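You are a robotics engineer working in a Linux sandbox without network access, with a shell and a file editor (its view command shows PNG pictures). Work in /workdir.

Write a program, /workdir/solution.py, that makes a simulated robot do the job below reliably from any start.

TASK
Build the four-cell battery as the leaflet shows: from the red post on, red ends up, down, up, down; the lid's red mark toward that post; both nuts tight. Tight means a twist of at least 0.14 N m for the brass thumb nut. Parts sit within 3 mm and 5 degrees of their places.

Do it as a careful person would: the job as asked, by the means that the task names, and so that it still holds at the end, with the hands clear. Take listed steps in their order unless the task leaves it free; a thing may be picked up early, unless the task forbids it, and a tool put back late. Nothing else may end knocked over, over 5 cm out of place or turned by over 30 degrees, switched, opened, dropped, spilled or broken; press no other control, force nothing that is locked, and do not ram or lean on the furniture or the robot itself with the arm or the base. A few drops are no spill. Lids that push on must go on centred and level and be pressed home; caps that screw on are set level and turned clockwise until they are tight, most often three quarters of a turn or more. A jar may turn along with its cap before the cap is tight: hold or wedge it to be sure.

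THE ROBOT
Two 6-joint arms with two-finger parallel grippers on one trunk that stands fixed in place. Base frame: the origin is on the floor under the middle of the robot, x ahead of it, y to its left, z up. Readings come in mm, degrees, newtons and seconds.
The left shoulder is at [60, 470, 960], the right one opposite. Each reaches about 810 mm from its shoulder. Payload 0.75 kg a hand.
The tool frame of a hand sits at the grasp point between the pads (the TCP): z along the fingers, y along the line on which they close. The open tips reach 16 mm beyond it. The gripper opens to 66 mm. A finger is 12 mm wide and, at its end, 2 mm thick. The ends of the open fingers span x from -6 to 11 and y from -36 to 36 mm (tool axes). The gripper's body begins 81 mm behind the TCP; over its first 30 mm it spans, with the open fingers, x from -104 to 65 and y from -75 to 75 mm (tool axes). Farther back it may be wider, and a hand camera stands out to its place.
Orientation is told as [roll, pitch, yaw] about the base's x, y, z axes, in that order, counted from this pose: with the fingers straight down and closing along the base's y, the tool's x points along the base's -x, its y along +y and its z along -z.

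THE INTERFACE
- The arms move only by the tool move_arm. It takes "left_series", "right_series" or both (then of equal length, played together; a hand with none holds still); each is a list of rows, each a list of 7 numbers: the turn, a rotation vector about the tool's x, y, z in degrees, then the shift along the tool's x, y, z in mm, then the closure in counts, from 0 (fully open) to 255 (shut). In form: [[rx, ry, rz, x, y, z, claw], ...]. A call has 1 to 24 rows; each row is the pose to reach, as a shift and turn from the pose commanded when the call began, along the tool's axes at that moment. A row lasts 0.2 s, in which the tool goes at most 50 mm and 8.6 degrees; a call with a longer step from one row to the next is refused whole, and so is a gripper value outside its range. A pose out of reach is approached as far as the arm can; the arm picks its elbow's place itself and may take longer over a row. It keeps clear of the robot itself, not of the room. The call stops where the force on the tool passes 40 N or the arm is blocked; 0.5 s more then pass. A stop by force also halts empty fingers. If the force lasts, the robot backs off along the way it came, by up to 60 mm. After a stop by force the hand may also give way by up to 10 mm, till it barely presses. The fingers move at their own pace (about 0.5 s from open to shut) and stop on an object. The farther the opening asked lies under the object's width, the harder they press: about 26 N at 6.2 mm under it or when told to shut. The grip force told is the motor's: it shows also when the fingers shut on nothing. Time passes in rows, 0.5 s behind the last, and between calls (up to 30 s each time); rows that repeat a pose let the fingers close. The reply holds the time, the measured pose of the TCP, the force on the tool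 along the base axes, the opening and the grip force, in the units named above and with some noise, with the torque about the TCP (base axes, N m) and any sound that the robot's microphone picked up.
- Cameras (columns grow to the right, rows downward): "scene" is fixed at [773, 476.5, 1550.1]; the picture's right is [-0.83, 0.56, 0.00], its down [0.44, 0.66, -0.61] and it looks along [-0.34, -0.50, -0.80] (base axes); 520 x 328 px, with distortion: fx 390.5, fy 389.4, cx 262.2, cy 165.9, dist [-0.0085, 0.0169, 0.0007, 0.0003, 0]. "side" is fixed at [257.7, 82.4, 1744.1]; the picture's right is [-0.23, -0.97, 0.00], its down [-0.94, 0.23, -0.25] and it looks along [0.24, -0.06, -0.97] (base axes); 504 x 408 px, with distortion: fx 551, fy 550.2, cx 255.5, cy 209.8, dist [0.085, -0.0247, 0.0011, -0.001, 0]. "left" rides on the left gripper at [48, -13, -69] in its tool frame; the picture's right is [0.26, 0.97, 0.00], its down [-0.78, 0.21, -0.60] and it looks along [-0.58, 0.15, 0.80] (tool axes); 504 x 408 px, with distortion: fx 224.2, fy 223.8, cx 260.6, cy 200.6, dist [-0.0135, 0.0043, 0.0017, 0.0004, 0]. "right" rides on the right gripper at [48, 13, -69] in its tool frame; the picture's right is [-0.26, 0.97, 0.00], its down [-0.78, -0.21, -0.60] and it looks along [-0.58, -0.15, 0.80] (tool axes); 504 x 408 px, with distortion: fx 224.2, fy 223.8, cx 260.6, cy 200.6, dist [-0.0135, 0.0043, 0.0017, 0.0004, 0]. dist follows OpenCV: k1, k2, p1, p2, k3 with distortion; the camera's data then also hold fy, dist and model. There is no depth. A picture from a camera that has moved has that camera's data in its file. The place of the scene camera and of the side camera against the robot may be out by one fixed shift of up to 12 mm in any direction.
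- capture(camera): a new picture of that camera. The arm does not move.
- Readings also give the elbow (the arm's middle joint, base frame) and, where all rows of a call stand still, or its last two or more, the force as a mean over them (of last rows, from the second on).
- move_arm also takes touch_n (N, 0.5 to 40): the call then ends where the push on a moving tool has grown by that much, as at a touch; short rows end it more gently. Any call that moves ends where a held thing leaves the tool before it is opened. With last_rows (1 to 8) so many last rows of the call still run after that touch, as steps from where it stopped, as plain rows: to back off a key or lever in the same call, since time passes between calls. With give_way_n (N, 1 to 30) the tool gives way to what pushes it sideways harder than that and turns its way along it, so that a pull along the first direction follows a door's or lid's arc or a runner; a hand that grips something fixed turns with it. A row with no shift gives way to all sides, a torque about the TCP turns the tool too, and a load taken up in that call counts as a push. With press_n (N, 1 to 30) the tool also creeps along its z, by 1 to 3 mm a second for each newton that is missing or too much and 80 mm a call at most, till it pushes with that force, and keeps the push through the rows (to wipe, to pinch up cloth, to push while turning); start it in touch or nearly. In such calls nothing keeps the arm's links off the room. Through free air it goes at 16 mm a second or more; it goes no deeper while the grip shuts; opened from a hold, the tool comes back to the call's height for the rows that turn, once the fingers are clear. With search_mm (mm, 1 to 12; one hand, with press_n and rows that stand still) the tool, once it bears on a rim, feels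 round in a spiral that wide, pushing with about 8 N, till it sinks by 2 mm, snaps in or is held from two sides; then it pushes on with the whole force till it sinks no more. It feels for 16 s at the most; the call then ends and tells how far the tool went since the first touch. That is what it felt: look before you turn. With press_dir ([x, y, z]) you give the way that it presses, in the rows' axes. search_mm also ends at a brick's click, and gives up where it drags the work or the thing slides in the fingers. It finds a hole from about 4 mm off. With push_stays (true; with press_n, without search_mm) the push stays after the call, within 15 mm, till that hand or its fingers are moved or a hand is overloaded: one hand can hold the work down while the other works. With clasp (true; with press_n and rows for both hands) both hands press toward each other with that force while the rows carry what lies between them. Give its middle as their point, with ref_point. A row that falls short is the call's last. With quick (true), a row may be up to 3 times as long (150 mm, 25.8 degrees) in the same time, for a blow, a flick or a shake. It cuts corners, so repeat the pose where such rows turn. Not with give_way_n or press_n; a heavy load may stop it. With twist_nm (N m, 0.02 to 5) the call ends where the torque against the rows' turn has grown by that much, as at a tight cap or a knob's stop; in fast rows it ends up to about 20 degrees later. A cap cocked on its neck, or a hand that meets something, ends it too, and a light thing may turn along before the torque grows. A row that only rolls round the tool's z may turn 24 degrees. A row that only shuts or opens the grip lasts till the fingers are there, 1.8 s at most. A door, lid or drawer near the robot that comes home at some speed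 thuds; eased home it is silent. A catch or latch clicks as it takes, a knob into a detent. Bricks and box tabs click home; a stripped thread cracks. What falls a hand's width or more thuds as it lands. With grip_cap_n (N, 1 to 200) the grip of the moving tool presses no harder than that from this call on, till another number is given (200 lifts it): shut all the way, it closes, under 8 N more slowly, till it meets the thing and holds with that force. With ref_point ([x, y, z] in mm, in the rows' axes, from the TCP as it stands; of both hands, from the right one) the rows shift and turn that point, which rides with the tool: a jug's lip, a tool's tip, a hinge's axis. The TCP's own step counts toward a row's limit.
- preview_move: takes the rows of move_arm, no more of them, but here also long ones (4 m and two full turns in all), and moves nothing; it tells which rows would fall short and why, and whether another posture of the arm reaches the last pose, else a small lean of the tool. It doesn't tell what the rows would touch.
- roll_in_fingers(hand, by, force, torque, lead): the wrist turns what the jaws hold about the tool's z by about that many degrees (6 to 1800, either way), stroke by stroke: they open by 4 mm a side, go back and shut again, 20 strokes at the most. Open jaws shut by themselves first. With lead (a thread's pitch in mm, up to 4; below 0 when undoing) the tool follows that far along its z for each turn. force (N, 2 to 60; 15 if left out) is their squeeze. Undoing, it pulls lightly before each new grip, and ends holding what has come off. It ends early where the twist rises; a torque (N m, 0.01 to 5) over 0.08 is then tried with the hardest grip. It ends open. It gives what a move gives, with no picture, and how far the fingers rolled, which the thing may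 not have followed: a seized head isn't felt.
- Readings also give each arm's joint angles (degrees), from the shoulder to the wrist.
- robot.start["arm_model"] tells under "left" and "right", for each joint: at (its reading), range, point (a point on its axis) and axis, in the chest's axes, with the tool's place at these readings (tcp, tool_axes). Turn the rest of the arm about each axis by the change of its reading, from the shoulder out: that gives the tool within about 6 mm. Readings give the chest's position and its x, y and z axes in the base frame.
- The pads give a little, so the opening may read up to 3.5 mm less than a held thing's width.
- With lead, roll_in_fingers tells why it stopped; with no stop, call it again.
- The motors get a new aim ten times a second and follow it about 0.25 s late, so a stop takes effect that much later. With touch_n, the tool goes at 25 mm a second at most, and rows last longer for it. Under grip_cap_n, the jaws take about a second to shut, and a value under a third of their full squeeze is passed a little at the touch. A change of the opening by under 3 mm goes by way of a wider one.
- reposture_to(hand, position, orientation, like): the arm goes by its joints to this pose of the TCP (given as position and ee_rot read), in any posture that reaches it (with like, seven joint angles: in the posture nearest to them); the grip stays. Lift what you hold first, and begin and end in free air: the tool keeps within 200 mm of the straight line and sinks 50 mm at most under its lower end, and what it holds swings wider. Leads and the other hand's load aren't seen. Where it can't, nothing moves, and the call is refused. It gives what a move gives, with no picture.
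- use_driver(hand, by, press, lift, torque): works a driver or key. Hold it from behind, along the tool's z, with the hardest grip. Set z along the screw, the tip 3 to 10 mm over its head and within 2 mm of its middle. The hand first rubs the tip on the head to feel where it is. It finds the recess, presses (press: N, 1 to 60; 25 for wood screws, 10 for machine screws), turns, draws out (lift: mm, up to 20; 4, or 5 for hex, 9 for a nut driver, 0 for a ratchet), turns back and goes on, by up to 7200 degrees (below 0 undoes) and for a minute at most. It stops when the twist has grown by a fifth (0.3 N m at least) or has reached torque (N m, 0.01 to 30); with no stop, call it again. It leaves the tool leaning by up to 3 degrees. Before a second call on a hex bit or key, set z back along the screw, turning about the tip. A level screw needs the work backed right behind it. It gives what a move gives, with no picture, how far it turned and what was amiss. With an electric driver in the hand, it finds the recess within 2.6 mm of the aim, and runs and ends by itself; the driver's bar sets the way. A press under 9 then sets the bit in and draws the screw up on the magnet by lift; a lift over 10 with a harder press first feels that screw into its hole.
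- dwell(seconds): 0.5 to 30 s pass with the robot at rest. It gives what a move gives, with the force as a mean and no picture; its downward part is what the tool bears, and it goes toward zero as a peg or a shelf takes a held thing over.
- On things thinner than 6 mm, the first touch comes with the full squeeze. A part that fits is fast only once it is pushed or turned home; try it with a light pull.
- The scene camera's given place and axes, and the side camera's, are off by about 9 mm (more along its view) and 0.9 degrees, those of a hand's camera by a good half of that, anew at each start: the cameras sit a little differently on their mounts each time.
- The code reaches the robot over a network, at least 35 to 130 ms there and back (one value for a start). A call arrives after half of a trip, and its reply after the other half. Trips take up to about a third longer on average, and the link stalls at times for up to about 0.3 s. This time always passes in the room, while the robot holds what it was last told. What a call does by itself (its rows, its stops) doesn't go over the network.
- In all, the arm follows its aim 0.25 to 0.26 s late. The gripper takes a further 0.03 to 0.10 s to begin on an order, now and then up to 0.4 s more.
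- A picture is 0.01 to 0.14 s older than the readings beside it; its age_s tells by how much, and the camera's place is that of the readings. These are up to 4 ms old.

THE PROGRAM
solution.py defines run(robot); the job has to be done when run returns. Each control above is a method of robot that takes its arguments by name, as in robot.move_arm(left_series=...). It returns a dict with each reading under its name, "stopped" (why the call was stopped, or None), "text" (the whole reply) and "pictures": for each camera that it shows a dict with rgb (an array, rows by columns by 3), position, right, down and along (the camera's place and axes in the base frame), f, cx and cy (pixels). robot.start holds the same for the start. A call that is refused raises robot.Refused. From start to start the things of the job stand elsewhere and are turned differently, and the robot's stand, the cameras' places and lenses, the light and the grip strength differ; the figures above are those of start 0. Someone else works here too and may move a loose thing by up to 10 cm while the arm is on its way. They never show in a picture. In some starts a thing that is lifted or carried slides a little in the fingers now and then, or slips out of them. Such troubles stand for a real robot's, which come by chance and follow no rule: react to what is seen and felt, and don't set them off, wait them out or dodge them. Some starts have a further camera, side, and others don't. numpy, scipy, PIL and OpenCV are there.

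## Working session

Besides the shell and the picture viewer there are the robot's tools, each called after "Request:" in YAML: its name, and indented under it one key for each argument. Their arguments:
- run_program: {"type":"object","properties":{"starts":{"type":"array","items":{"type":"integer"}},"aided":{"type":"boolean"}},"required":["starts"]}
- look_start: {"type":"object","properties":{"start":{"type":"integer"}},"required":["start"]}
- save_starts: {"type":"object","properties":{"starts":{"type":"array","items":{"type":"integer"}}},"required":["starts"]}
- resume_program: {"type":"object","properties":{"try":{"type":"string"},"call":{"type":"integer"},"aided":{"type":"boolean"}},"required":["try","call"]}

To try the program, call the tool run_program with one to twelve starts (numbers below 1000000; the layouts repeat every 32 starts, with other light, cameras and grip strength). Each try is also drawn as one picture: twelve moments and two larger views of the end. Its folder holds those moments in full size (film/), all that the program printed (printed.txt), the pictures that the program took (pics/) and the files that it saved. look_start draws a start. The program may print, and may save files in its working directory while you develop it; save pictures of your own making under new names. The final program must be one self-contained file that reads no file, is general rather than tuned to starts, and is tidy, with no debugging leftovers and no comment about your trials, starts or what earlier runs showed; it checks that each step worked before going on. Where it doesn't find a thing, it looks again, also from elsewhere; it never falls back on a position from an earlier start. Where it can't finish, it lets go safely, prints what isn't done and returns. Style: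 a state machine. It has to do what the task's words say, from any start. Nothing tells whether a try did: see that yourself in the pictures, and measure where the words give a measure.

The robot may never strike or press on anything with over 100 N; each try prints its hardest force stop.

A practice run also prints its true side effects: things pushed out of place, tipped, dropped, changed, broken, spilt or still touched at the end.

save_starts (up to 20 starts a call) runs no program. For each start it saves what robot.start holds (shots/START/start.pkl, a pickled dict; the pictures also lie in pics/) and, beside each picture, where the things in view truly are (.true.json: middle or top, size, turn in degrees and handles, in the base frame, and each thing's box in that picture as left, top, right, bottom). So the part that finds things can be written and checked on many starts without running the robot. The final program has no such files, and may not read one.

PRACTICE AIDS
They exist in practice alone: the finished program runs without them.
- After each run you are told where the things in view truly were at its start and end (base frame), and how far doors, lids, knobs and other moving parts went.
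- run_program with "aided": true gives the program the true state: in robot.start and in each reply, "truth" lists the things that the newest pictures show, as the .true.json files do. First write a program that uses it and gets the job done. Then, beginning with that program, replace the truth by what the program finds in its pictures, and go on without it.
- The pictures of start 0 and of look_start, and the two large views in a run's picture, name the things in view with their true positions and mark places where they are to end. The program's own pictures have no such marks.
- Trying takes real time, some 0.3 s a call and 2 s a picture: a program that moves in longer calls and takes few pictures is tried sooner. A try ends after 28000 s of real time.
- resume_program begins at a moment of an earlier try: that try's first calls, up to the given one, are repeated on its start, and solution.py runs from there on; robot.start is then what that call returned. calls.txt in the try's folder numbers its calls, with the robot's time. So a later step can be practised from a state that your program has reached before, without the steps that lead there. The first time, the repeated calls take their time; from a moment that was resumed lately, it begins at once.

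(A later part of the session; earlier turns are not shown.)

```bash
cd /workdir; cat src/f_plan.py src/f_spot.py
```

```text
# ----------------------------------------------------------------------------
# Planning: how to hold a part, where two hands meet, and the ways between.
# ----------------------------------------------------------------------------
BACK_OFF = 45.0
TAKE_GAP, LEAVE_GAP = 12.0, 7.0
WAY_MARGIN = 16.0
CHANCE = np.random.default_rng(0)


def backed(tool, distance=BACK_OFF):
    return tool @ pose(-distance * Z)


def raised(T, height):
    return pose(height * Z) @ T


def alike(a, b, within=21):
    """Whether two tool poses pinch much the same spot from much the same side."""
    return norm(apply(a, PINCH) - apply(b, PINCH)) + 40 * norm(a[:3, :3] - b[:3, :3]) < within


def crowding(gap, least):
    """The cost of passing this close to something."""
    return 3.0 * np.exp(-(gap - least) / 1.5) if gap > least else np.inf


class Site:
    """A pose of a part at which a hand is to take or leave it, with what stands about and the tool poses to shun."""

    def __init__(self, kind, T, obstacles, gap, rise, least, shunned=()):
        self.kind, self.T, self.rise, self.least, self.shunned = kind, T, rise, least, shunned
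        self.opening = kind.width + gap
        self.obstacles, self.itself = Cluster(obstacles), Cluster([kind.body.at(T)])

    def strains(self, arm, grips):
        """For each grip and each like turn of the part: the tool's pose and the arm's strain."""
        tools = self.T @ self.kind.turns @ grips[:, None]
        stations = (tools, raised(tools, self.rise), backed(tools))
        return tools, np.max([strain(arm.joints(T)) for T in stations], axis=0)

    def cost(self, arm, tool):
        hand = hand_cluster(arm.side, self.opening)
        cost = crowding(hand.clearance(tool, self.obstacles, 8), self.least)
        if cost < np.inf and hand.clearance(tool, self.itself, 2) > 1:
            others = (backed(tool, 15), backed(tool, 30), backed(tool), raised(tool, self.rise / 2))
            gap = min([hand.clearance(T, self.obstacles, 8) for T in others]
                      + [hand_cluster(arm.side, self.kind.width).clearance(tool, self.obstacles, 8)])
            return max(cost, crowding(gap, self.least)) + 2.5 * sum(alike(tool, T, 30) for T in self.shunned)
        return np.inf

    def best(self, arm, grip, bound=np.inf):
        """The cost and the tool's pose of the best way to be here with this grip."""
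        tools, strains = (a[0] for a in self.strains(arm, grip[None]))
        best = (np.inf, None)
        for k in np.argsort(strains):
            if strains[k] >= min(best[0], bound):
                break
            cost = strains[k] + self.cost(arm, tools[k])
            if cost < best[0]:
                best = (cost, tools[k])
        return best


def ranked(arm, sites, count):
    """The best unlike grips that suit all the sites, as (cost, grip, the tool's pose at the first site)."""
    kind = sites[0].kind
    bounds = kind.flaws + sum(site.strains(arm, kind.grips)[1].min(1) for site in sites)
    found = []
    for k in np.argsort(bounds):
        grip, limit = kind.grips[k], found[-1][0] if len(found) == count else 20.0
        if bounds[k] >= limit:
            break
        limit = min([limit] + [option[0] - 0.1 for option in found if alike(option[1], grip)])
        cost, tools = kind.flaws[k], []
        for site in sites:
            if max(cost, bounds[k]) < limit:
                extra, tool = site.best(arm, grip, limit - cost)
                cost, tools = cost + extra, tools + [tool]
        if len(tools) == len(sites) and cost < limit:
            found = [option for option in found if not alike(option[1], grip)] + [(cost, grip, tools[0])]
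            found = sorted(found, key=lambda option: option[0])[:count]
    return found


ATTITUDES = Rotation.random(1500, random_state=1).as_matrix()


def meeting(kind, giver, given, taker, taken, obstacles):
    """Where the giver best holds out a part for the taker: (cost, the giver's pose, the taker's grip)."""
    holding = hand_cluster(giver.side, kind.width + LEAVE_GAP)
    taking = hand_cluster(taker.side, kind.width + TAKE_GAP)
    spots = np.array([(x, y, z) for x in (-50, -90) for y in (-130, 0, 130) for z in (80, 120, 170)], float)
    risks = (spots[:, 2] - 80) / 60 + (-50 - spots[:, 0]) / 30
    parts = pose(spots[:, None], np.broadcast_to(ATTITUDES, (len(spots), *ATTITUDES.shape)))
    costs = risks[:, None] + np.maximum(*(strain(giver.joints(T)) for T in (parts @ given, backed(parts @ given))))
    parts, costs = parts[costs < 5], costs[costs < 5]
    best = (np.inf, None, None)
    for grip in kind.turns[::4 if kind.round else 1] @ taken:
        ways = [inv(backed(given, a)) @ backed(grip, b) for a, b in ((0, 0), (0, 20), (20, 0))]
        apart = crowding(min(taking.clearance(T, holding, 14) for T in ways) / 2, 2.5)
        if apart == np.inf:
            continue
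        totals = apart + costs + np.maximum(*(strain(taker.joints(T)) for T in (parts @ grip, backed(parts @ grip))))
        for k in np.argsort(totals)[:60]:
            if totals[k] >= best[0]:
                break
            tests = [(holding, parts[k] @ given), (taking, parts[k] @ grip), (kind.cluster, parts[k]),
                     (holding, backed(parts[k] @ given)), (taking, backed(parts[k] @ grip))]
            if all(cluster.clearance(T, obstacles, WAY_MARGIN) >= WAY_MARGIN for cluster, T in tests):
                best = (totals[k], parts[k] @ given, grip)
    return best


def resting_spots(kind, obstacles):
    """Poses in which a part would lie flat and free, on the board or on the table before it."""
    things, spots = Cluster([body for body in obstacles if body not in (TABLE, BOARD)] + [FRAME]), []
    for x, y, tilt in itertools.product((-107, -62, -25, 20), range(-245, 246, 35), kind.tilts):
        low, high = (-125, -89) if x < -85 else (-82, 62)
        for yaw in range(0, 360, 360 if kind.round and tilt != 90 else 30):
            T = settled(kind, about(2, yaw) @ about(0, tilt), np.array([x, y, 0.0]), np.array([x, y, 500.0]))
            points = apply(T, kind.body.points)
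            if low < points[:, 0].min() and points[:, 0].max() < high and np.abs(points[:, 1]).max() < 288:
                spots += [T] if kind.cluster.clearance(T, things, 18) >= 18 else []
    return spots


class Course:
    """The ways to bring a part to a site: in one hand, passed to the other and perhaps back, or laid down between."""

    PASSING = 3.0

    def __init__(self, arms, leave, obstacles):
        self.arms, self.leave, self.kind = arms, leave, leave.kind
        self.bodies, self.obstacles = obstacles, Cluster(obstacles)
        self.finals = {arm: ranked(arm, [leave], 6) for arm in arms}

    def onward(self, arm, grip, passes, bound=np.inf):
        """The cost from this grip on, and the next passing as (the giver's pose, the taker's grip)."""
        taker = self.arms[arm is self.arms[0]]
        best = (self.leave.best(arm, grip, bound)[0], None)
        options = [option[:2] for option in self.finals[taker]] if passes else []
        if passes > 1:
            between = np.argsort(self.kind.flaws + CHANCE.uniform(0, 3, len(self.kind.flaws)))
            options += [(None, self.kind.grips[k]) for k in between[:24]]
        for rest, taken in options:
            if rest is None and best[0] < np.inf:
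                break
            if self.PASSING + (rest or 0) + 1 < min(best[0], bound):
                cost, held_out, taken = meeting(self.kind, arm, grip, taker, taken, self.obstacles)
                if cost < np.inf:
                    cost += self.PASSING + (self.onward(taker, taken, 1)[0] if rest is None else rest)
                    best = min(best, (cost, (held_out, taken)), key=lambda option: option[0])
        return best

    def resting(self, arm, grip):
        """Where best to lay the part down from this grip, to take it anew: (cost, the tool's pose)."""
        kind, best = self.kind, (np.inf, None)
        spots = resting_spots(kind, self.bodies)
        strains = np.array([strain(arm.joints(T @ kind.turns[::4 if kind.round else 1] @ grip)).min() for T in spots])
        risks, tried = np.array([1.5 * (T[0, 3] < -85) + 4.0 * (T[2, 3] > 20) for T in spots]), 0
        for k in np.argsort(strains + risks + CHANCE.uniform(0, 2, len(spots)))[:np.isfinite(strains).sum()]:
            site = Site(kind, spots[k], self.bodies, TAKE_GAP, 25, 0.3)
            cost, tool = site.best(arm, grip, 6.0)
            if tool is not None:
                tried += 1
                onward = [option[0] for taker in self.arms for option in ranked(taker, [site, self.leave], 1)]
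                cost += risks[k] + min(onward, default=20.0)
                best = min(best, (cost, tool), key=lambda option: option[0])
            if best[0] < 3 + tried / 3 or tried > 30:
                break
        return best

    def takings(self, take):
        return sorted(((option, arm) for arm in self.arms for option in ranked(arm, [take], 10)),
                      key=lambda pair: pair[0][0])

    def start(self, take):
        """The arm that best takes the part up and its tool's pose there, or None."""
        best = (np.inf, None)
        for arm in self.arms:
            for cost, _, tool in ranked(arm, [take, self.leave], 1) if self.finals[arm] else []:
                best = min(best, (cost, (arm, tool)), key=lambda option: option[0])
        least = min([option[0] for options in self.finals.values() for option in options], default=np.inf)
        if least + self.PASSING + 1 < best[0]:
            options = self.takings(take)
            for passes in (1, 2):
                for (cost, grip, tool), arm in options:
                    if cost + least + passes * self.PASSING + 2 < best[0] and (passes == 1 or best[1] is None):
                        cost += self.onward(arm, grip, passes, best[0] - cost)[0]
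                        best = min(best, (cost, (arm, tool)), key=lambda option: option[0])
        return best[1] or self.start_to_rest(take)

    def start_to_rest(self, take):
        """The same for a part that is to be laid down elsewhere first."""
        best = (np.inf, None)
        for (cost, grip, tool), arm in self.takings(take)[:6]:
            if best[0] > 20:
                best = min(best, (cost + self.resting(arm, grip)[0], (arm, tool)), key=lambda option: option[0])
        return best[1]


def span(arm, a, b):
    """About how far the hand's outer points travel between two postures."""
    step = difference(forward(arm.side, a), forward(arm.side, b))
    return norm(step[:3]) + 2.0 * norm(step[3:]) + 0.5 * np.abs(b - a).max()


class Router:
    """Ways on which a hand with its load keeps clear of the obstacles, and above whatever lies about."""

    SHIFTS = [(0, 0, 0), (0, 0, 18), (-18, 0, 8), (18, 0, 8), (0, 18, 8), (0, -18, 8), (0, 0, 40), (-25, 0, 30),
              (0, 0, 75), (-35, 0, 75), (-20, 0, 120), (-70, 0, 180)]
    LOWEST = 34.0

    def __init__(self, arm, load, obstacles):
        self.arm, self.load, self.obstacles = arm, Cluster(load), Cluster(obstacles)

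    def gap(self, q):
        return self.load.clearance(self.arm.tool(q), self.obstacles, WAY_MARGIN + min(stand_room(q), 0))

    def free(self, q):
        return apply(self.arm.tool(q), self.load.points)[:, 2].min() > self.LOWEST and self.gap(q) > WAY_MARGIN - 1.5

    def moved(self, q, shift):
        return np.clip(self.arm.joints(pose(shift) @ self.arm.tool(q)), JOINT_LOW, JOINT_HIGH) if any(shift) else q

    def between(self, a, b, step):
        return (a + (b - a) * share for share in np.linspace(0, 1, int(span(self.arm, a, b) / step) + 2)[1:])

    def exits(self, q):
        """Free postures, the nearest first, to which the way from q gets no tighter than it is there."""
        room, back = min(self.gap(q), 12.0) - 1.0, -self.arm.tool(q)[:3, 2]
        for shift in sorted(self.SHIFTS + [25 * back, 60 * back], key=norm):
            out = self.moved(q, shift)
            if self.free(out) and all(self.gap(step) > room for step in self.between(q, out, 10)):
                yield out

    def way(self, start, goal):
        """The postures at the corners of a way, or None if there is none."""
        outs, ins = list(self.exits(start)), list(self.exits(goal))
        ways = [[start, a, b, goal] for a in outs for b in ins]
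        ways += [[start, a, self.moved((a + b) / 2, shift), b, goal]
                 for a in outs[::4] for b in ins[::4] for shift in self.SHIFTS[-4:] + [(-160, 0, 100)]]
        for way in sorted(ways, key=lambda way: sum(span(self.arm, a, b) for a, b in zip(way, way[1:]))):
            if all(self.free(q) for a, b in zip(way[1:], way[2:-1]) for q in self.between(a, b, 14)):
                return way
        return None


def paced(arm, way, pace):
    """Rows along a way: they gather speed, and slow down toward each corner."""
    rows = []
    for a, b in zip(way, way[1:]):
        if a is not b:
            count = int(span(arm, a, b) / pace) + 3
            share = np.arange(1, count + 1) / count
            rows += list(a + (b - a) * (0.5 * share + 0.25 * (1 - np.cos(np.pi * share)))[:, None])
    return rows


def vantages(arm, target, distance, elevation, azimuth):
    """Costs and tool poses from which the hand's camera has the target in the clear, the best first."""
    grid = np.meshgrid(np.arange(0, 360, 15), np.arange(15, 86, 10), np.arange(0, 360, 20), (1.0, 1.25, 1.6))
    around, up, roll, stretch = (a.ravel() for a in grid)
    looking = about(2, around) @ about(1, -90 - up) @ about(2, roll)
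    eyes = target - looking[..., 2] * (distance * stretch)[:, None]
    tools = pose(eyes, looking @ about(0, -24)) @ inv(arm.calibration.mount(arm.side))
    q = arm.joints(tools)
    costs = strain(q) + ((up - elevation) / 20) ** 2 + 3 * (stretch - 1) + np.abs(q - arm.q).max(1) / 200
    costs += (wrap(around - azimuth) / 45) ** 2
    order = np.argsort(costs)[:np.isfinite(costs).sum()]
    return zip(costs[order], tools[order])


# ----------------------------------------------------------------------------
# Finding: a picture is redrawn as from above and searched for a thing's top
# view; each sighting is then fitted, and judged against the picture itself.
# ----------------------------------------------------------------------------
GRAIN = 2.0


def lattice(x, y, z):
    xs, ys = np.meshgrid(np.arange(x[0], x[1] + 0.1, GRAIN), np.arange(y[0], y[1] + 0.1, GRAIN), indexing="ij")
    return np.dstack([xs, ys, np.full_like(xs, z)])


class Pattern:
    """The tints that a thing shows from high above on a plain ground, in each of its looks and attitudes."""

    def __init__(self, looks, attitudes, level):
        self.attitudes, self.level, self.templates = [], level, []
        eye = np.array([0.0, 0.0, 3000.0])
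        for look, R in itertools.product(looks, attitudes):
            reach = GRAIN * np.ceil((np.abs(look.points @ R.T).max(0) + 7) / GRAIN)
            points = lattice((-reach[0], reach[0]), (-reach[1], reach[1]), 0.0)
            colour = trace([look.at(pose(R=R)), TABLE.at(pose(-50 * Z))], eye, unit(points - eye).reshape(-1, 3))[1]
            self.templates.append(cv2.GaussianBlur(tint(colour).reshape(points.shape), (0, 0), 0.8))
            self.attitudes.append(R)

    def sightings(self, view, area, hiders, count):
        """The poses in the area, the likeliest first, at which the picture seems to have the thing."""
        points = lattice(*area, self.level)
        uv = view.project(points)
        depth = trace(hiders, view.eye, unit(points - view.eye).reshape(-1, 3))[0].reshape(points.shape[:2])
        shown = view.within(uv) & (depth > norm(points - view.eye, axis=-1))
        if not shown.any():
            return []
        tints, scores, found = sample(view.tints, uv), [], []
        tints[~shown] = np.median(tints[shown], axis=0)
        for template in self.templates:
            across, along = (size // 2 for size in template.shape[:2])
            padded = cv2.copyMakeBorder(tints, across, across, along, along, cv2.BORDER_REPLICATE)
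            scores.append(cv2.matchTemplate(padded, template, cv2.TM_CCOEFF_NORMED))
        best, score = np.argmax(scores, axis=0), np.max(scores, axis=0) * shown
        for _ in range(count):
            peak = np.unravel_index(score.argmax(), score.shape)
            if score[peak] > 0.3:
                found.append(pose(points[peak], self.attitudes[best[peak]]))
            score[norm(points - points[peak], axis=-1) < 16] = 0
        return found


BENCH_PATTERN = Pattern([Body(FRAME.solids + HOLDER.solids)], about(2, np.arange(-20, 21, 5)), 10.0)
PATTERNS = {CELL: Pattern(CELL.looks, about(2, np.arange(0, 360, 10)) @ about(0, 90), 10.0),
            LID: Pattern(LID.looks, about(2, np.arange(0, 360, 5)), 12.0),
            SPACER: Pattern(SPACER.looks, about(2, np.arange(0, 180, 5)), 5.0),
            NUT: Pattern(NUT.looks, [np.eye(3), *about(2, np.arange(0, 360, 30)) @ about(0, 90)], 4.0)}
LEAST_MERIT = {CELL: 1.27, LID: 1.15, SPACER: 1.15, NUT: 0.9}
PARTS_AREA = ((-150, 190), (-420, 340))


def settled(kind, R, place, eye):
    """The pose in this attitude, on the ray through a place, at which the part lies on the board or the table."""
    ray, lowest = (place - eye) / (place - eye)[2], (kind.body.points @ R[2]).min()
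    on_board, on_table = (pose(place + ray * (ground - lowest - place[2]), R) for ground in (0.0, TABLE_TOP))
    return on_board if (BOARD.planes[0] @ (*on_board[:2, 3], -1, 1)).max() < 0 else on_table


def levelled(kind, T, eye):
    """The part's pose laid flat on the ground, if that is about how it lies."""
    axis, points = T[:3, 2], kind.body.points
    level = np.sign(axis[2]) * Z if abs(axis[2]) > 0.7 else axis * (1, 1, 0)
    flat = settled(kind, swing(axis, level) @ T[:3, :3], T[:3, 3], eye)
    return flat if np.abs(apply(flat, points) - apply(T, points))[:, 2].max() < 2.5 else T


def overlap(a, b):
    """Whether two bodies cover much the same ground."""
    outlines = [cv2.convexHull(apply(body.T, body.points)[:, :2].astype(np.float32)) for body in (a, b)]
    return cv2.intersectConvexConvex(*outlines)[0] > 0.15 * min(map(cv2.contourArea, outlines))


def likeness(view, body, others):
    """How the picture correlates with what the body adds to the scene, or None if it shows too little of it."""
    uv, scale = view.project(apply(body.T, body.points)), view.focal[0] / norm(body.place - view.eye)
    within = view.within(uv).mean()
    if within < 0.6:
        return None
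    step = max(1, round(scale))
    low, high = np.maximum(uv.min(0) - 4 * scale - 1, 0), np.minimum(uv.max(0) + 4 * scale + 1, view.size - 1)
    grid = np.dstack(np.meshgrid(*(np.arange(int(a), b, step) for a, b in zip(low, high))))
    (depth, colour, _), (behind, ground, owner) = (
        [a.reshape(*grid.shape[:2], -1) for a in view.trace(bodies, grid.reshape(-1, 2))]
        for bodies in ([body], view.hands + others))
    shown = depth < behind + 3
    if within * shown.sum() <= 0.6 * np.isfinite(depth).sum():
        return None
    width = 2 * round(3 * scale / step) + 1
    near = cv2.dilate(shown.astype(np.uint8), np.ones((width, width))) > 0
    near &= (shown | ~np.isin(owner, range(len(view.hands))))[..., 0]
    bare, drawn = (cv2.GaussianBlur(tint(a), (0, 0), 0.8 / step)[near] for a in (ground, np.where(shown, colour, ground)))
    bare, drawn, seen = ((a - a.mean(0)).ravel() for a in (bare, drawn, sample(view.tints, grid[near])))
    drawn, seen = (a - bare * (a @ bare) / (bare @ bare + 0.002 * len(bare)) for a in (drawn, seen))
    return float(unit(drawn) @ unit(seen) * np.clip((drawn @ seen) / (drawn @ drawn + 1e-9) / 0.55, 0, 1))


def fitted(kind, T, view, others, covariance):
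    """The best fit of a part to a picture in any of its looks, and that look."""
    fits = [(view.fit([look.at(T)], others, T[:3, 3], covariance), look) for look in kind.looks]
    return max(fits, key=lambda pair: pair[0].share)


def appraise(kind, T, views, others, covariance, closely=False):
    """Fit a part's pose to pictures: how well those that show it bear it out (None if none does), and the pose."""
    merits = []
    for view in views:
        fit, look = fitted(kind, T, view, others + view.hands, covariance)
        if fit.share > 0.25:
            T, covariance = fit.move @ T, fit.covariance + spread(2.5, 2.5, 2, 0.5, 0.5, 0.5)
        like = likeness(view, look.at(T), others)
        if like is not None:
            merits.append(like + 0.7 * fit.share - (0.4 * wrong_end(view, T) if closely and kind is NUT else 0.0))
    return (np.mean(merits) if merits else None), T


def wrong_end(view, T):
    """How plainly, from 0 to 1, a close picture belies the end that a nut turns to it.

    Both ends have a dark hole; round it the top is smooth, and the other end has the collar.
    """
    facing = unit(view.eye - T[:3, 3]) @ T[:3, 2]
    if abs(facing) < 0.5:
        return 0.0
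    light = np.log(cv2.GaussianBlur(view.rgb, (0, 0), 0.6).mean(-1) + 14)
    shifts = np.array([(x, y, 0) for x, y in itertools.product(np.arange(-1.5, 1.6, 0.5), repeat=2)])

    def seen(points, z):
        return sample(light, view.project(apply(T, points + shifts[:, None] + z * Z)))[..., 0]

    hole, collar, *face = (ring(0, 0, 0, radius)[0] for radius in (1.2, 3.8, *np.linspace(3.9, 7.5, 5)))
    face = np.vstack(face)
    slopes, metal = np.c_[face[:, :2], np.ones(len(face))], seen(face, 5 * np.sign(facing))
    uneven = (metal - metal @ slopes @ np.linalg.pinv(slopes)).std(1) + 1e-3
    darkness = np.maximum(metal.mean(1) - seen(hole, 5 * np.sign(facing)).mean(1), 1e-3)
    roughness = np.log((uneven / darkness).min() / 0.075)
    if facing > 0:
        return np.clip(roughness, 0, 1)
    return np.clip(max(-roughness, 1.5 - (seen(collar, -9).mean(1) - seen(hole, -9).mean(1)).max() / 0.15), 0, 1)


def nut_guesses(place, eye, others):
    """Poses in which a nut may lie here, each with the doubt about its tilt and a handicap."""
    props = Cluster([body for body in others if body not in (TABLE, BOARD)] + [FRAME])
    at_edge = abs((BOARD.planes[0, 2:] @ (*place, 1)).max()) < 18
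    tilts = [(0, 1, 1, 0.0), (180, 1, 1, 0.0), (90, 18, 7, 0.0)]
    if at_edge or NUT.cluster.clearance(pose(place), props, 5) < 5:
        tilts += [(20, 8, 8, 0.05), (47, 12, 8, 0.05), (155, 8, 9, 0.1)]
    return [(settled(NUT, about(2, azimuth) @ about(1, tilt), place, eye), doubt, handicap)
            for tilt, count, doubt, handicap in tilts for azimuth in np.arange(count) * 360 / count]


def lying_doubt(place, eye, tilt):
    """The covariance of a lying part's pose, as first seen from the eye."""
    ray = np.r_[(place - eye) / (place - eye)[2], 0, 0, 0]
    return spread(2.5, 2.5, 0.5, tilt, tilt, max(tilt, 4)) + 2.5 ** 2 * np.outer(ray, ray)
```

```bash
cd /workdir; cat src/g_work.py
```

```text
# ----------------------------------------------------------------------------
# The workplace: what is known of it, and the moves and looks that all steps use.
# ----------------------------------------------------------------------------
class Part:
    """A loose part: it lies at a pose, or an arm holds it with a grip."""

    def __init__(self, kind, T, merit=0.0):
        self.kind, self.lying, self.merit, self.arm, self.grip = kind, T, merit, None, None

    @property
    def T(self):
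        return self.arm.T @ inv(self.grip) if self.arm else self.lying

    @T.setter
    def T(self, T):
        self.lying = T
        if self.arm:
            self.grip = inv(T) @ self.arm.T

    @property
    def place(self):
        return self.T[:3, 3]

    @property
    def body(self):
        return self.kind.body.at(self.T)

    def pass_to(self, arm):
        T, self.arm = self.T, arm
        self.T = T

    def like(self, goal):
        """Of the poses that are as good as the goal, the nearest."""
        T = self.T
        if self.kind.round:
            return pose(goal[:3, 3], swing(T[:3, 2], goal[:3, 2]) @ T[:3, :3])
        return min(goal @ self.kind.turns, key=lambda like: norm(difference(like, T)))


class Workplace:
    def __init__(self, robot):
        self.robot, self.calibration, self.readings = robot, Calibration(), dict(robot.start)
        self.arms = [Arm(robot, side, self.calibration, self.readings) for side in SIDES]
        self.holder, self.parts, self.seated, self.attempts = HOLDER.at(np.eye(4)), [], {}, []

    def other(self, arm):
        return self.arms[arm is self.arms[0]]

    def shoulder(self, arm):
        return apply(inv(self.calibration.bench()), SHOULDERS[arm.side])

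    def nearest(self, place):
        return sorted(self.arms, key=lambda arm: norm(self.shoulder(arm) - place))

    def bodies(self, *without):
        """The scenery, the parts and the hands."""
        return ([body for body in SCENERY + [self.holder] if body not in without]
                + [part.body for part in self.parts if part not in without]
                + [arm.hand().at(arm.T) for arm in self.arms if arm not in without])

    def load(self, arm):
        return [part for part in self.parts if part.arm is arm]

    def router(self, arm):
        held = self.load(arm)
        load = [arm.hand()] + [part.kind.body.at(inv(part.grip)) for part in held]
        return Router(arm, load, self.bodies(arm, *held))

    def travel(self, arm, T, short=False):
        """Go to a pose by a free way, or stop short of it where the way gets tight."""
        way = self.router(arm).way(arm.q, np.clip(arm.joints(T), JOINT_LOW, JOINT_HIGH))
        if not way:
            raise Trouble(f"the {arm.side} arm has no free way")
        way = way[:-1] if short else way
        arm.follow(paced(arm, way, 40.0 if self.load(arm) else 55.0) or way[-1:])
        if np.abs(way[-1] - arm.q).max() > 4:
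            arm.take_up(arm.q)
            raise Trouble(f"the {arm.side} arm did not get where it should")

    def park(self, arm):
        outward = np.sign(SHOULDERS[arm.side][1])
        rest = inverse(arm.side, pose((330, 300 * outward, 1010), about(2, -30 * outward) @ DOWN))
        if np.abs(rest - arm.q).max() > 5:
            self.travel(arm, arm.tool(rest))

    def withdraw(self, arm):
        """Get the hand out of a tight place, straight back if it is empty and straight up if not."""
        if arm.shut and not self.load(arm):
            arm.open_to(arm.opening + 10)
        for _ in range(5):
            if not self.router(arm).free(arm.q):
                arm.follow(arm.line(raised(arm.T, 20) if self.load(arm) else raised(backed(arm.T, 20), 6), 4.0))

    def picture(self, camera):
        return View(self.robot.capture(camera=camera)["pictures"][camera])

    def seek_bench(self, view):
        """The pose at which the picture has the bench, if it shows it anywhere."""
        hands, best = [arm.hand().at(arm.T) for arm in self.arms], (0.45, None)
        for T in BENCH_PATTERN.sightings(view, ((-240, 240), (-340, 340)), hands, 3):
            T = raised(T, -10)
            fit = view.fit([HOLDER.at(T), BOARD.at(T)], [TABLE.at(T), LEAFLET.at(T)] + hands, T[:3, 3],
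                           spread(5, 5, 5, 1.8, 1.8, 2.5))
            if fit.share > best[0] and fit.count > 40:
                best = (fit.share, fit.move @ T)
        return best[1]

    def place_bench(self, camera):
        """Place the bench roughly by this camera as it is told; tells whether its picture shows the bench."""
        view, bench = self.picture(camera), self.calibration.bench()
        view.T = inv(bench) @ view.told
        T = self.seek_bench(view)
        if T is not None:
            self.calibration.state[Calibration.BENCH] = [*(bench @ T)[:3, 3], heading((bench @ T)[:3, 0])]
        return T is not None

    def look(self, arm, afresh=False):
        """A picture from this hand, with its camera placed by holder and board, or else by a wider search for the pack."""
        view, marks = self.picture(arm.side), [self.holder, BOARD, CHOCKS]
        bars = [part for part in self.seated.values() if not part.kind.round]
        camera = functools.partial(self.calibration.camera, arm.side, arm.q)
        for play, fewest, parts in ((1.0, 20, []), (3.0, 40, bars)):
            self.calibration.forget_play(arm.side, play)
            view.T = camera()
            found = self.seek_bench(view) if afresh else None
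            fit = self.calibration.observe(view, camera, marks + [part.body for part in parts],
                                           self.bodies(*marks, *parts), arm.T[:3, 3], 0.4, fewest,
                                           None if found is None else inv(found) @ view.T)
            if afresh or (fit.share > 0.4 and fit.count > fewest):
                break
        view.share, view.hands = fit.share, [arm.hand().at(arm.T) for arm in self.arms]
        return view

    def learn_mount(self, arm, views):
        """Place the camera on its hand by the finger tips, where the pictures agree on it; tells whether they do."""
        backdrop = [Body([box("table", (-900, 900), (-900, 900), (100, 110))])]
        shots = [(copy.copy(view), [view.hands[self.arms.index(arm)].at(np.eye(4))]) for view in views]
        mount, options = functools.partial(self.calibration.mount, arm.side), []

        def tried(view, fingers, T, doubt):
            view.T, place = T, Calibration.MOUNT[arm.side]
            fit = view.fit(fingers, backdrop, PINCH, doubt * self.calibration.prior[place, place])
            return fit.share, inv(fit.move) @ T

        for shot in shots:
            T = tried(*shot, mount(), 1.0)[1]
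            options.append((np.mean([tried(*other, T, 0.01)[0] ** 0.5 for other in shots]) ** 2, T))
        share, T = max(options, key=lambda option: option[0])
        for view, fingers in shots if share > 0.35 else []:
            self.calibration.observe(view, mount, fingers, backdrop, PINCH, 0.25, 20, T)
        return share > 0.35

    def loose(self, kind=None):
        return [part for part in self.parts
                if kind in (None, part.kind) and not part.arm and part not in self.seated.values()]

    def note(self, view):
        """Bring the loose parts up to date: drop those that the picture refutes, and add those that it shows."""
        finds = self.loose()
        self.parts = [part for part in self.parts if part not in finds]
        fixed = self.bodies(*self.arms)
        for part in list(finds):
            others = fixed + [other.body for other in finds if other is not part]
            merit = appraise(part.kind, part.T, [view], others, spread(4, 4, 3, 4, 4, 4))[0]
            if merit is not None and merit < LEAST_MERIT[part.kind] - 0.45 and norm(part.place - view.eye) < 330:
                finds.remove(part)
        hiders = [body for body in fixed if body not in (TABLE, BOARD, CHOCKS)] + view.hands
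        for kind in {seat.kind for seat in SEATS if seat not in self.seated}:
            for T in PATTERNS[kind].sightings(view, PARTS_AREA, hiders, 8 if kind.round else 5):
                T = settled(kind, T[:3, :3], T[:3, 3], view.eye)
                merit, T = appraise(kind, T, [view], fixed, lying_doubt(T[:3, 3], view.eye, 6))
                if merit is not None and merit > LEAST_MERIT[kind]:
                    finds.append(Part(kind, levelled(kind, T, view.eye), merit + 40 / norm(T[:3, 3] - view.eye)))
        for part in sorted(finds, key=lambda part: (part.kind is NUT, -part.merit)):
            if not any(overlap(part.body, body) for body in [FRAME] + [other.body for other in self.loose()]):
                self.parts.append(part)

    def successor(self, part):
        """The loose part that has taken this one's place in the list, or else this one, put back."""
        for other in self.loose(part.kind):
            if overlap(part.body, other.body):
                return other
        self.parts.append(part)
        return part

    def examine(self, part, views, seat):
        """Settle how a loose part lies, on the ground or over its seat; tells whether the pictures show it."""
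        kind, others, best = part.kind, self.bodies(part, *self.arms), (LEAST_MERIT[part.kind] - 0.15, None)
        guesses = [(part.T, 5, 0.0)]
        if overlap(part.body, FRAME):
            home = self.holder.T @ seat.T
            guesses += [(part.like(raised(home, height)), 3, 0.0) for height in (0, seat.rest, *seat.catches)]
            guesses += [(raised(home, -4) @ pose(R=about(0, 180)), 3, 0.0)] * (kind is NUT)
        elif kind is NUT:
            guesses = nut_guesses(part.place, views[0].eye, others)
        for T, tilt, handicap in guesses:
            merit, T = appraise(kind, T, views, others, lying_doubt(T[:3, 3], views[0].eye, tilt), closely=True)
            if merit is not None and merit - handicap > best[0]:
                best = (merit - handicap, levelled(kind, T, views[-1].eye))
        if best[1] is not None:
            part.T = best[1]
        return best[1] is not None

    def refind(self, part):
        """Find a part that may have slid or swung in the fingers."""
        arm, view, others = part.arm, self.look(part.arm), self.bodies(part)
        pinch, closing, best = apply(arm.T, PINCH), arm.T[:3, 1], (12, part.T)
        for slid, swung in itertools.product((0, 9, 18), (0, 12, -12, 25, -25, 45, -45)):
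            T = turn(swung * closing, pinch) @ raised(part.T, -slid)
            fit = fitted(part.kind, T, view, others, spread(4, 4, 4, 5, 5, 5))[0]
            between = not part.kind.round or norm(apply(inv(fit.move @ T), pinch)[:2]) < 7
            if between and fit.share > 0.35 and fit.count * fit.share > best[0]:
                best = (fit.count * fit.share, fit.move @ T)
        part.T = best[1]

    def refit(self, part, view, covariance, least=0.35):
        """Correct the part's pose from a picture; gives the fit if the picture bears it out."""
        fit = fitted(part.kind, part.T, view, self.bodies(part), covariance)[0]
        if fit.share > least:
            part.T = fit.move @ part.T
            return fit
        return None

    def refit_holder(self, view):
        """Follow the holder, with what is seated on it, within its play; tells whether it may still stand there."""
        play = spread(0.5, 0.5, 0.01, 0.01, 0.01, 0.25)
        pack = [self.holder] + [part.body for part in self.seated.values()]
        fit = view.fit(pack, self.bodies(self.holder, *self.seated.values()), np.zeros(3), play, np.eye(4))
        if fit.share > 0.4:
            for thing in [self.holder, *self.seated.values()]:
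                thing.T = fit.move @ thing.T
        return fit.share > 0.15 or fit.total < 150

    def measure(self, part, arms):
        """Find the part against the holder in pictures from these hands; tells whether they show both."""
        covariance, seen = spread(2, 2, 2, 3, 3, 3), False
        for arm in arms:
            view = self.look(arm)
            if not self.refit_holder(view):
                return False
            fit = self.refit(part, view, covariance)
            if fit:
                covariance, seen = fit.covariance + view.covariance + spread(*[0.15] * 6), True
        return seen

    def check_grip(self, part):
        """See how a held part sits in the fingers now."""
        if not self.measure(part, [part.arm]):
            self.refind(part)

    def watch(self, arm, points, distance, elevation, aside=0.0, later=(), margin=24.0):
        """Bring the hand's camera to where it sees these points; tells whether there is such a place.

        The wish is to look from the shoulder's direction, turned aside by so many degrees.
        """
        azimuth = heading(self.shoulder(arm) - points.mean(0)) + aside
        bodies, hand = self.bodies(arm) + list(later), arm.hand()
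        obstacles, cluster, lens = Cluster(bodies), Cluster([hand]), View(self.robot.start["pictures"][arm.side])
        router, options = self.router(arm), []
        for cost, tool in vantages(arm, points.mean(0), distance, elevation, azimuth):
            if cost >= (options[-1][0] if len(options) == 5 else 20.0):
                break
            if cluster.clearance(tool, obstacles, margin) >= margin:
                lens.T = tool @ self.calibration.mount(arm.side)
                uv = lens.project(points)
                depth = lens.trace([hand.at(tool)] + bodies, uv)[0]
                seen = (lens.within(uv, 12) & (depth > norm(points - lens.eye, axis=1) - 8)).mean()
                if seen > 0.3:
                    options = sorted(options + [(cost + 12 * (1 - seen), tool)], key=lambda option: option[0])[:5]
        for _, tool in options:
            if router.way(arm.q, arm.joints(tool)):
                self.travel(arm, tool)
                return True
        return False
```

```bash
cd /workdir; cat src/i_hands.py
```

```text
# ----------------------------------------------------------------------------
# Handling: taking a part, passing it on, and setting it into its seat.
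# ----------------------------------------------------------------------------
def holding(arm, kind):
    return -3.5 < arm.opening - kind.width < 1.5


def close_on(arm, part):
    """Shut the fingers and check that they have the part's width between them."""
    arm.open_to(0, grip_cap_n=200)
    if not holding(arm, part.kind):
        raise Trouble(f"the fingers closed to {arm.opening} mm, not on the {part.kind.name}")
    part.pass_to(arm)


def approach(work, arm, part, grip, gap=TAKE_GAP):
    """Bring the open fingers round the part, looking at it on the way; one that is seated need not show well."""
    arm.open_to(part.kind.width + gap)
    work.travel(arm, backed(part.T @ grip))
    seated = part in work.seated.values()
    doubt = spread(*([2] * 6 if part.arm else (2, 2, 0.8, 0.5, 0.5, 2) if seated else (3, 3, 1.3, 1.5, 1.5, 2)))
    for distance in (22.0, 0.0):
        if not (work.refit(part, work.look(arm), doubt) or seated):
            raise Trouble(f"the {part.kind.name} is not where it was seen")
        arm.glide(backed(part.T @ grip, distance), within=1.2)
        doubt = doubt / 4


def pick(work, arm, part, tool):
    work.attempts.append(tool)
    approach(work, arm, part, inv(part.T) @ tool)
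    close_on(arm, part)
    arm.glide(raised(arm.T, 25), within=4)
    work.attempts.pop()
    work.check_grip(part)


def let_go(arm, part, gap):
    """Open the fingers and draw them off the part."""
    tool = arm.T
    if part.arm is arm:
        part.pass_to(None)
    arm.open_to(part.kind.width + gap)
    arm.glide(tool, within=1.5)
    arm.glide(backed(tool, 20), 4.0)
    arm.glide(backed(tool), 8.0)


def hand_over(work, part, held_out, taken):
    giver, taker = part.arm, work.other(part.arm)
    work.park(taker)
    work.travel(giver, held_out)
    work.check_grip(part)
    approach(work, taker, part, taken)
    close_on(taker, part)
    let_go(giver, part, LEAVE_GAP)
    work.park(giver)
    work.check_grip(part)


def lay_down(work, part, course):
    """Lay the held part on a free spot from which its course is good."""
    arm, tool = part.arm, course.resting(part.arm, part.grip)[1]
    if tool is None:
        raise Trouble(f"there is no place to lay the {part.kind.name} down")
    spot = tool @ inv(part.grip)
    work.park(work.other(arm))
    work.travel(arm, raised(tool, 25))
    work.check_grip(part)
    arm.glide(raised(spot, 6) @ part.grip, 4.0, within=2.0)
    for _ in range(4):
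        if part.place[2] > spot[2, 3] + 0.5:
            arm.follow(arm.line(raised(spot, -1.5) @ part.grip, 1.75), free=False, sinking=True)
    let_go(arm, part, TAKE_GAP)


def rub(part, middle, radius):
    """Bear lightly on what the part has caught on, and weave about this pose so that it drops in."""
    arm, beat = part.arm, np.arange(1, 17)
    swell = radius * np.minimum(1, np.minimum(beat, 16 - beat) / 2)
    across, along, twist = (swell * np.sin(2 * np.pi * beat / period + radius * 5) for period in (5.6, 9.0, 7.0))
    twist *= 0 if part.kind.round else 0.5
    outward = arm.outward
    tools = [motion(np.r_[a * np.cross(Z, outward) + b * outward, c * Z], middle[:3, 3]) @ middle @ part.grip
             for a, b, c in zip(across, along, twist)]
    arm.follow(arm.joints(np.array(tools)), free=False, push=arm.give(part.place, -(0.5 + radius / 3) * Z))


def lower(part, goal, rest):
    """Lower the part to this height over the goal; tells whether it got there."""
    arm, radii, lowest = part.arm, [1.0, 1.5, 1.2, 2.0, 1.5, 2.5], rest + 0.8

    def height():
        return part.place[2] - goal[2, 3]

    for _ in range(20):
        before = height()
        wanted = max(lowest, before - 6.0)
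        arm.follow(arm.line(raised(goal, wanted) @ part.grip, 1.75), free=False, sinking=True)
        if height() < rest + 2.5 or before - 1.5 < height() < 6:
            return True
        if wanted == lowest > rest - 3:
            lowest -= 2.0
        elif height() > before - 1.5:
            if not radii:
                break
            rub(part, raised(goal, height() - 2.0), radii.pop(0))
    return False


def insert(work, part, seat, leave):
    """Set the held part into its seat; gives the arms whose cameras see it there."""
    arm, watcher = part.arm, work.other(part.arm)
    tool = leave.best(arm, part.grip)[1]
    if tool is None:
        raise Trouble(f"the {part.kind.name} cannot be set in as it is held")
    target, entry = tool @ inv(part.grip), seat.catches[0]
    work.attempts.append(tool)
    work.park(watcher)
    work.travel(arm, raised(tool, entry + 12), short=True)
    watcher.open_to(FULL_OPENING)
    corners = apply(raised(target, entry), part.kind.body.points[::9])
    sideways = heading(arm.outward) + 90 * np.sign(arm.outward[1]) - heading(work.shoulder(watcher))
    later = [arm.hand().at(raised(tool, height)) for height in (0, entry)] + [arm.hand().at(backed(tool))]
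    eyes = [arm, watcher] if work.watch(watcher, corners, 140, 35, sideways, later) else [arm]
    for _ in range(3):
        for above in (8.0, 4.5):
            if not work.measure(part, eyes):
                raise Trouble(f"the {part.kind.name} and the holder are not seen as they should be")
            goal = work.holder.T @ target
            arm.glide(raised(goal, entry + above) @ part.grip, 4.0, within=2.0)
        if lower(part, goal, seat.rest):
            return eyes
        arm.glide(raised(arm.T, max(3.0, entry + 4 - part.place[2] + goal[2, 3])), 2.0)
    raise Trouble(f"the {seat.name} does not go in")


NUT_PITCH, NUT_SQUEEZE, BEARING_TWIST, TEST_TWIST = 0.8, 27.0, 0.12, 0.17


class Stroke:
    """The longest turn that a hand can give a nut about its post, from one azimuth down to another."""

    LONGEST, STEP, GAP, LIFTS = 180, 5, 15.0, (4.0, 8.0, 12.0, 13.0)

    def __init__(self, arms, place, obstacles):
        obstacles, azimuths = Cluster(obstacles), np.arange(0, 360, self.STEP)
        best = -np.inf
        for arm, lean, side in itertools.product(arms, np.arange(0, 61, 2.5), (90, -90)):
            grip = pose(2.0 * Z, about(0, -lean) @ about(2, side) @ DOWN) @ pose(0.5 * Z - PINCH)
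            tools = pose(place, about(2, azimuths)) @ grip
            q = arm.joints(tools)
            strains = strain(q)
            good = (strains < 1.3) & (q[:, 2] > 50) & (np.abs(q - np.roll(q, 1, 0)).max(1) < 25)
            if good.sum() * self.STEP <= best:
                continue
            hand = hand_cluster(arm.side, NUT.width + self.GAP)
            good[good] = [hand.clearance(T, obstacles, 3) >= 2 for T in tools[good]]
            for low in np.flatnonzero(good):
                count = np.argmin(np.r_[np.roll(good, -low)[:self.LONGEST // self.STEP + 1], False])
                length = self.STEP * (count - 1)
                merit = length * (1 - 0.3 * np.roll(strains, -low)[:count].mean()) - 0.1 * lean
                if merit > max(best, 15):
                    best, self.arm, self.grip, self.low, self.high = merit, arm, grip, azimuths[low], azimuths[low] + length
        if best < 0:
            raise Trouble("no hand can turn the nut")
        self.place = place

    def tool(self, azimuth):
        return pose(self.place, about(2, azimuth)) @ self.grip

    def azimuth(self):
        middle = (self.low + self.high) / 2
        return middle + wrap(heading(self.arm.T[:3, 1]) - heading(self.tool(middle)[:3, 1]))

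    def path(self, goal, step):
        start = self.azimuth()
        return self.tool(np.linspace(start, goal, int(abs(goal - start) / step) + 2)[1:])

    def regrip(self, skip=0.0):
        """Open, go back to about the beginning of the stroke with the finger tips well above the lid, and shut again."""
        arm, start, goal = self.arm, self.azimuth(), self.high - min(skip, (self.high - self.low) / 3)
        arm.open_to(NUT.width + self.GAP)
        if abs(goal - start) > 3:
            up = [raised(self.tool(start), lift) for lift in self.LIFTS]
            down = [raised(self.tool(goal), self.LIFTS[-1] - lift) for lift in self.LIFTS]
            arm.follow(arm.joints(np.array([*up, *raised(self.path(goal, 7.0), self.LIFTS[-1]), *down])))
        if norm(difference(arm.T, self.tool(goal))[:3]) > 1.6:
            arm.glide(self.tool(goal), within=1.5)
        arm.open_to(0, grip_cap_n=NUT_SQUEEZE)
        if not holding(arm, NUT):
            raise Trouble(f"the fingers closed to {arm.opening} mm, not on the nut")

    def turn(self, degrees, step, **options):
        """Turn clockwise, within the stroke; gives how far, and whether the twist has stopped the hand."""
        arm, start = self.arm, self.azimuth()
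        level = (arm.T @ inv(self.grip))[2, 3] - self.place[2]
        try:
            arm.follow(arm.joints(raised(self.path(max(self.low, start - degrees), step), level)), free=False,
                       push=arm.give(self.place, -1.2 * Z), **options)
        except Trouble:
            if "torque" not in (arm.readings["stopped"] or ""):
                raise
        return start - self.azimuth(), bool(arm.readings["stopped"])

    def run_down(self):
        """Spin the nut down by one stroke; gives how far, and whether it has come to bear."""
        self.regrip()
        turned, stopped = self.turn(self.LONGEST, 7.0, twist_nm=BEARING_TWIST)
        if turned < 10 and not stopped:
            raise Trouble("the hand does not turn")
        self.place[2] = max(self.place[2] - NUT_PITCH * turned / 360, NUT_SEAT)
        return turned, stopped

    def tighten(self):
        """Twist the nut until the pads slip, and test it; tells whether it has stood the test's twist twice."""
        passed = 0
        for test in range(7):
            if test % 3 < 2:
                self.regrip()
                self.turn(35, 3.5)
            self.regrip(11.0 * (test % 3))
            passed += self.turn(40, 3.5, twist_nm=TEST_TWIST)[1]
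            if passed == 2:
                return True
        return False
```

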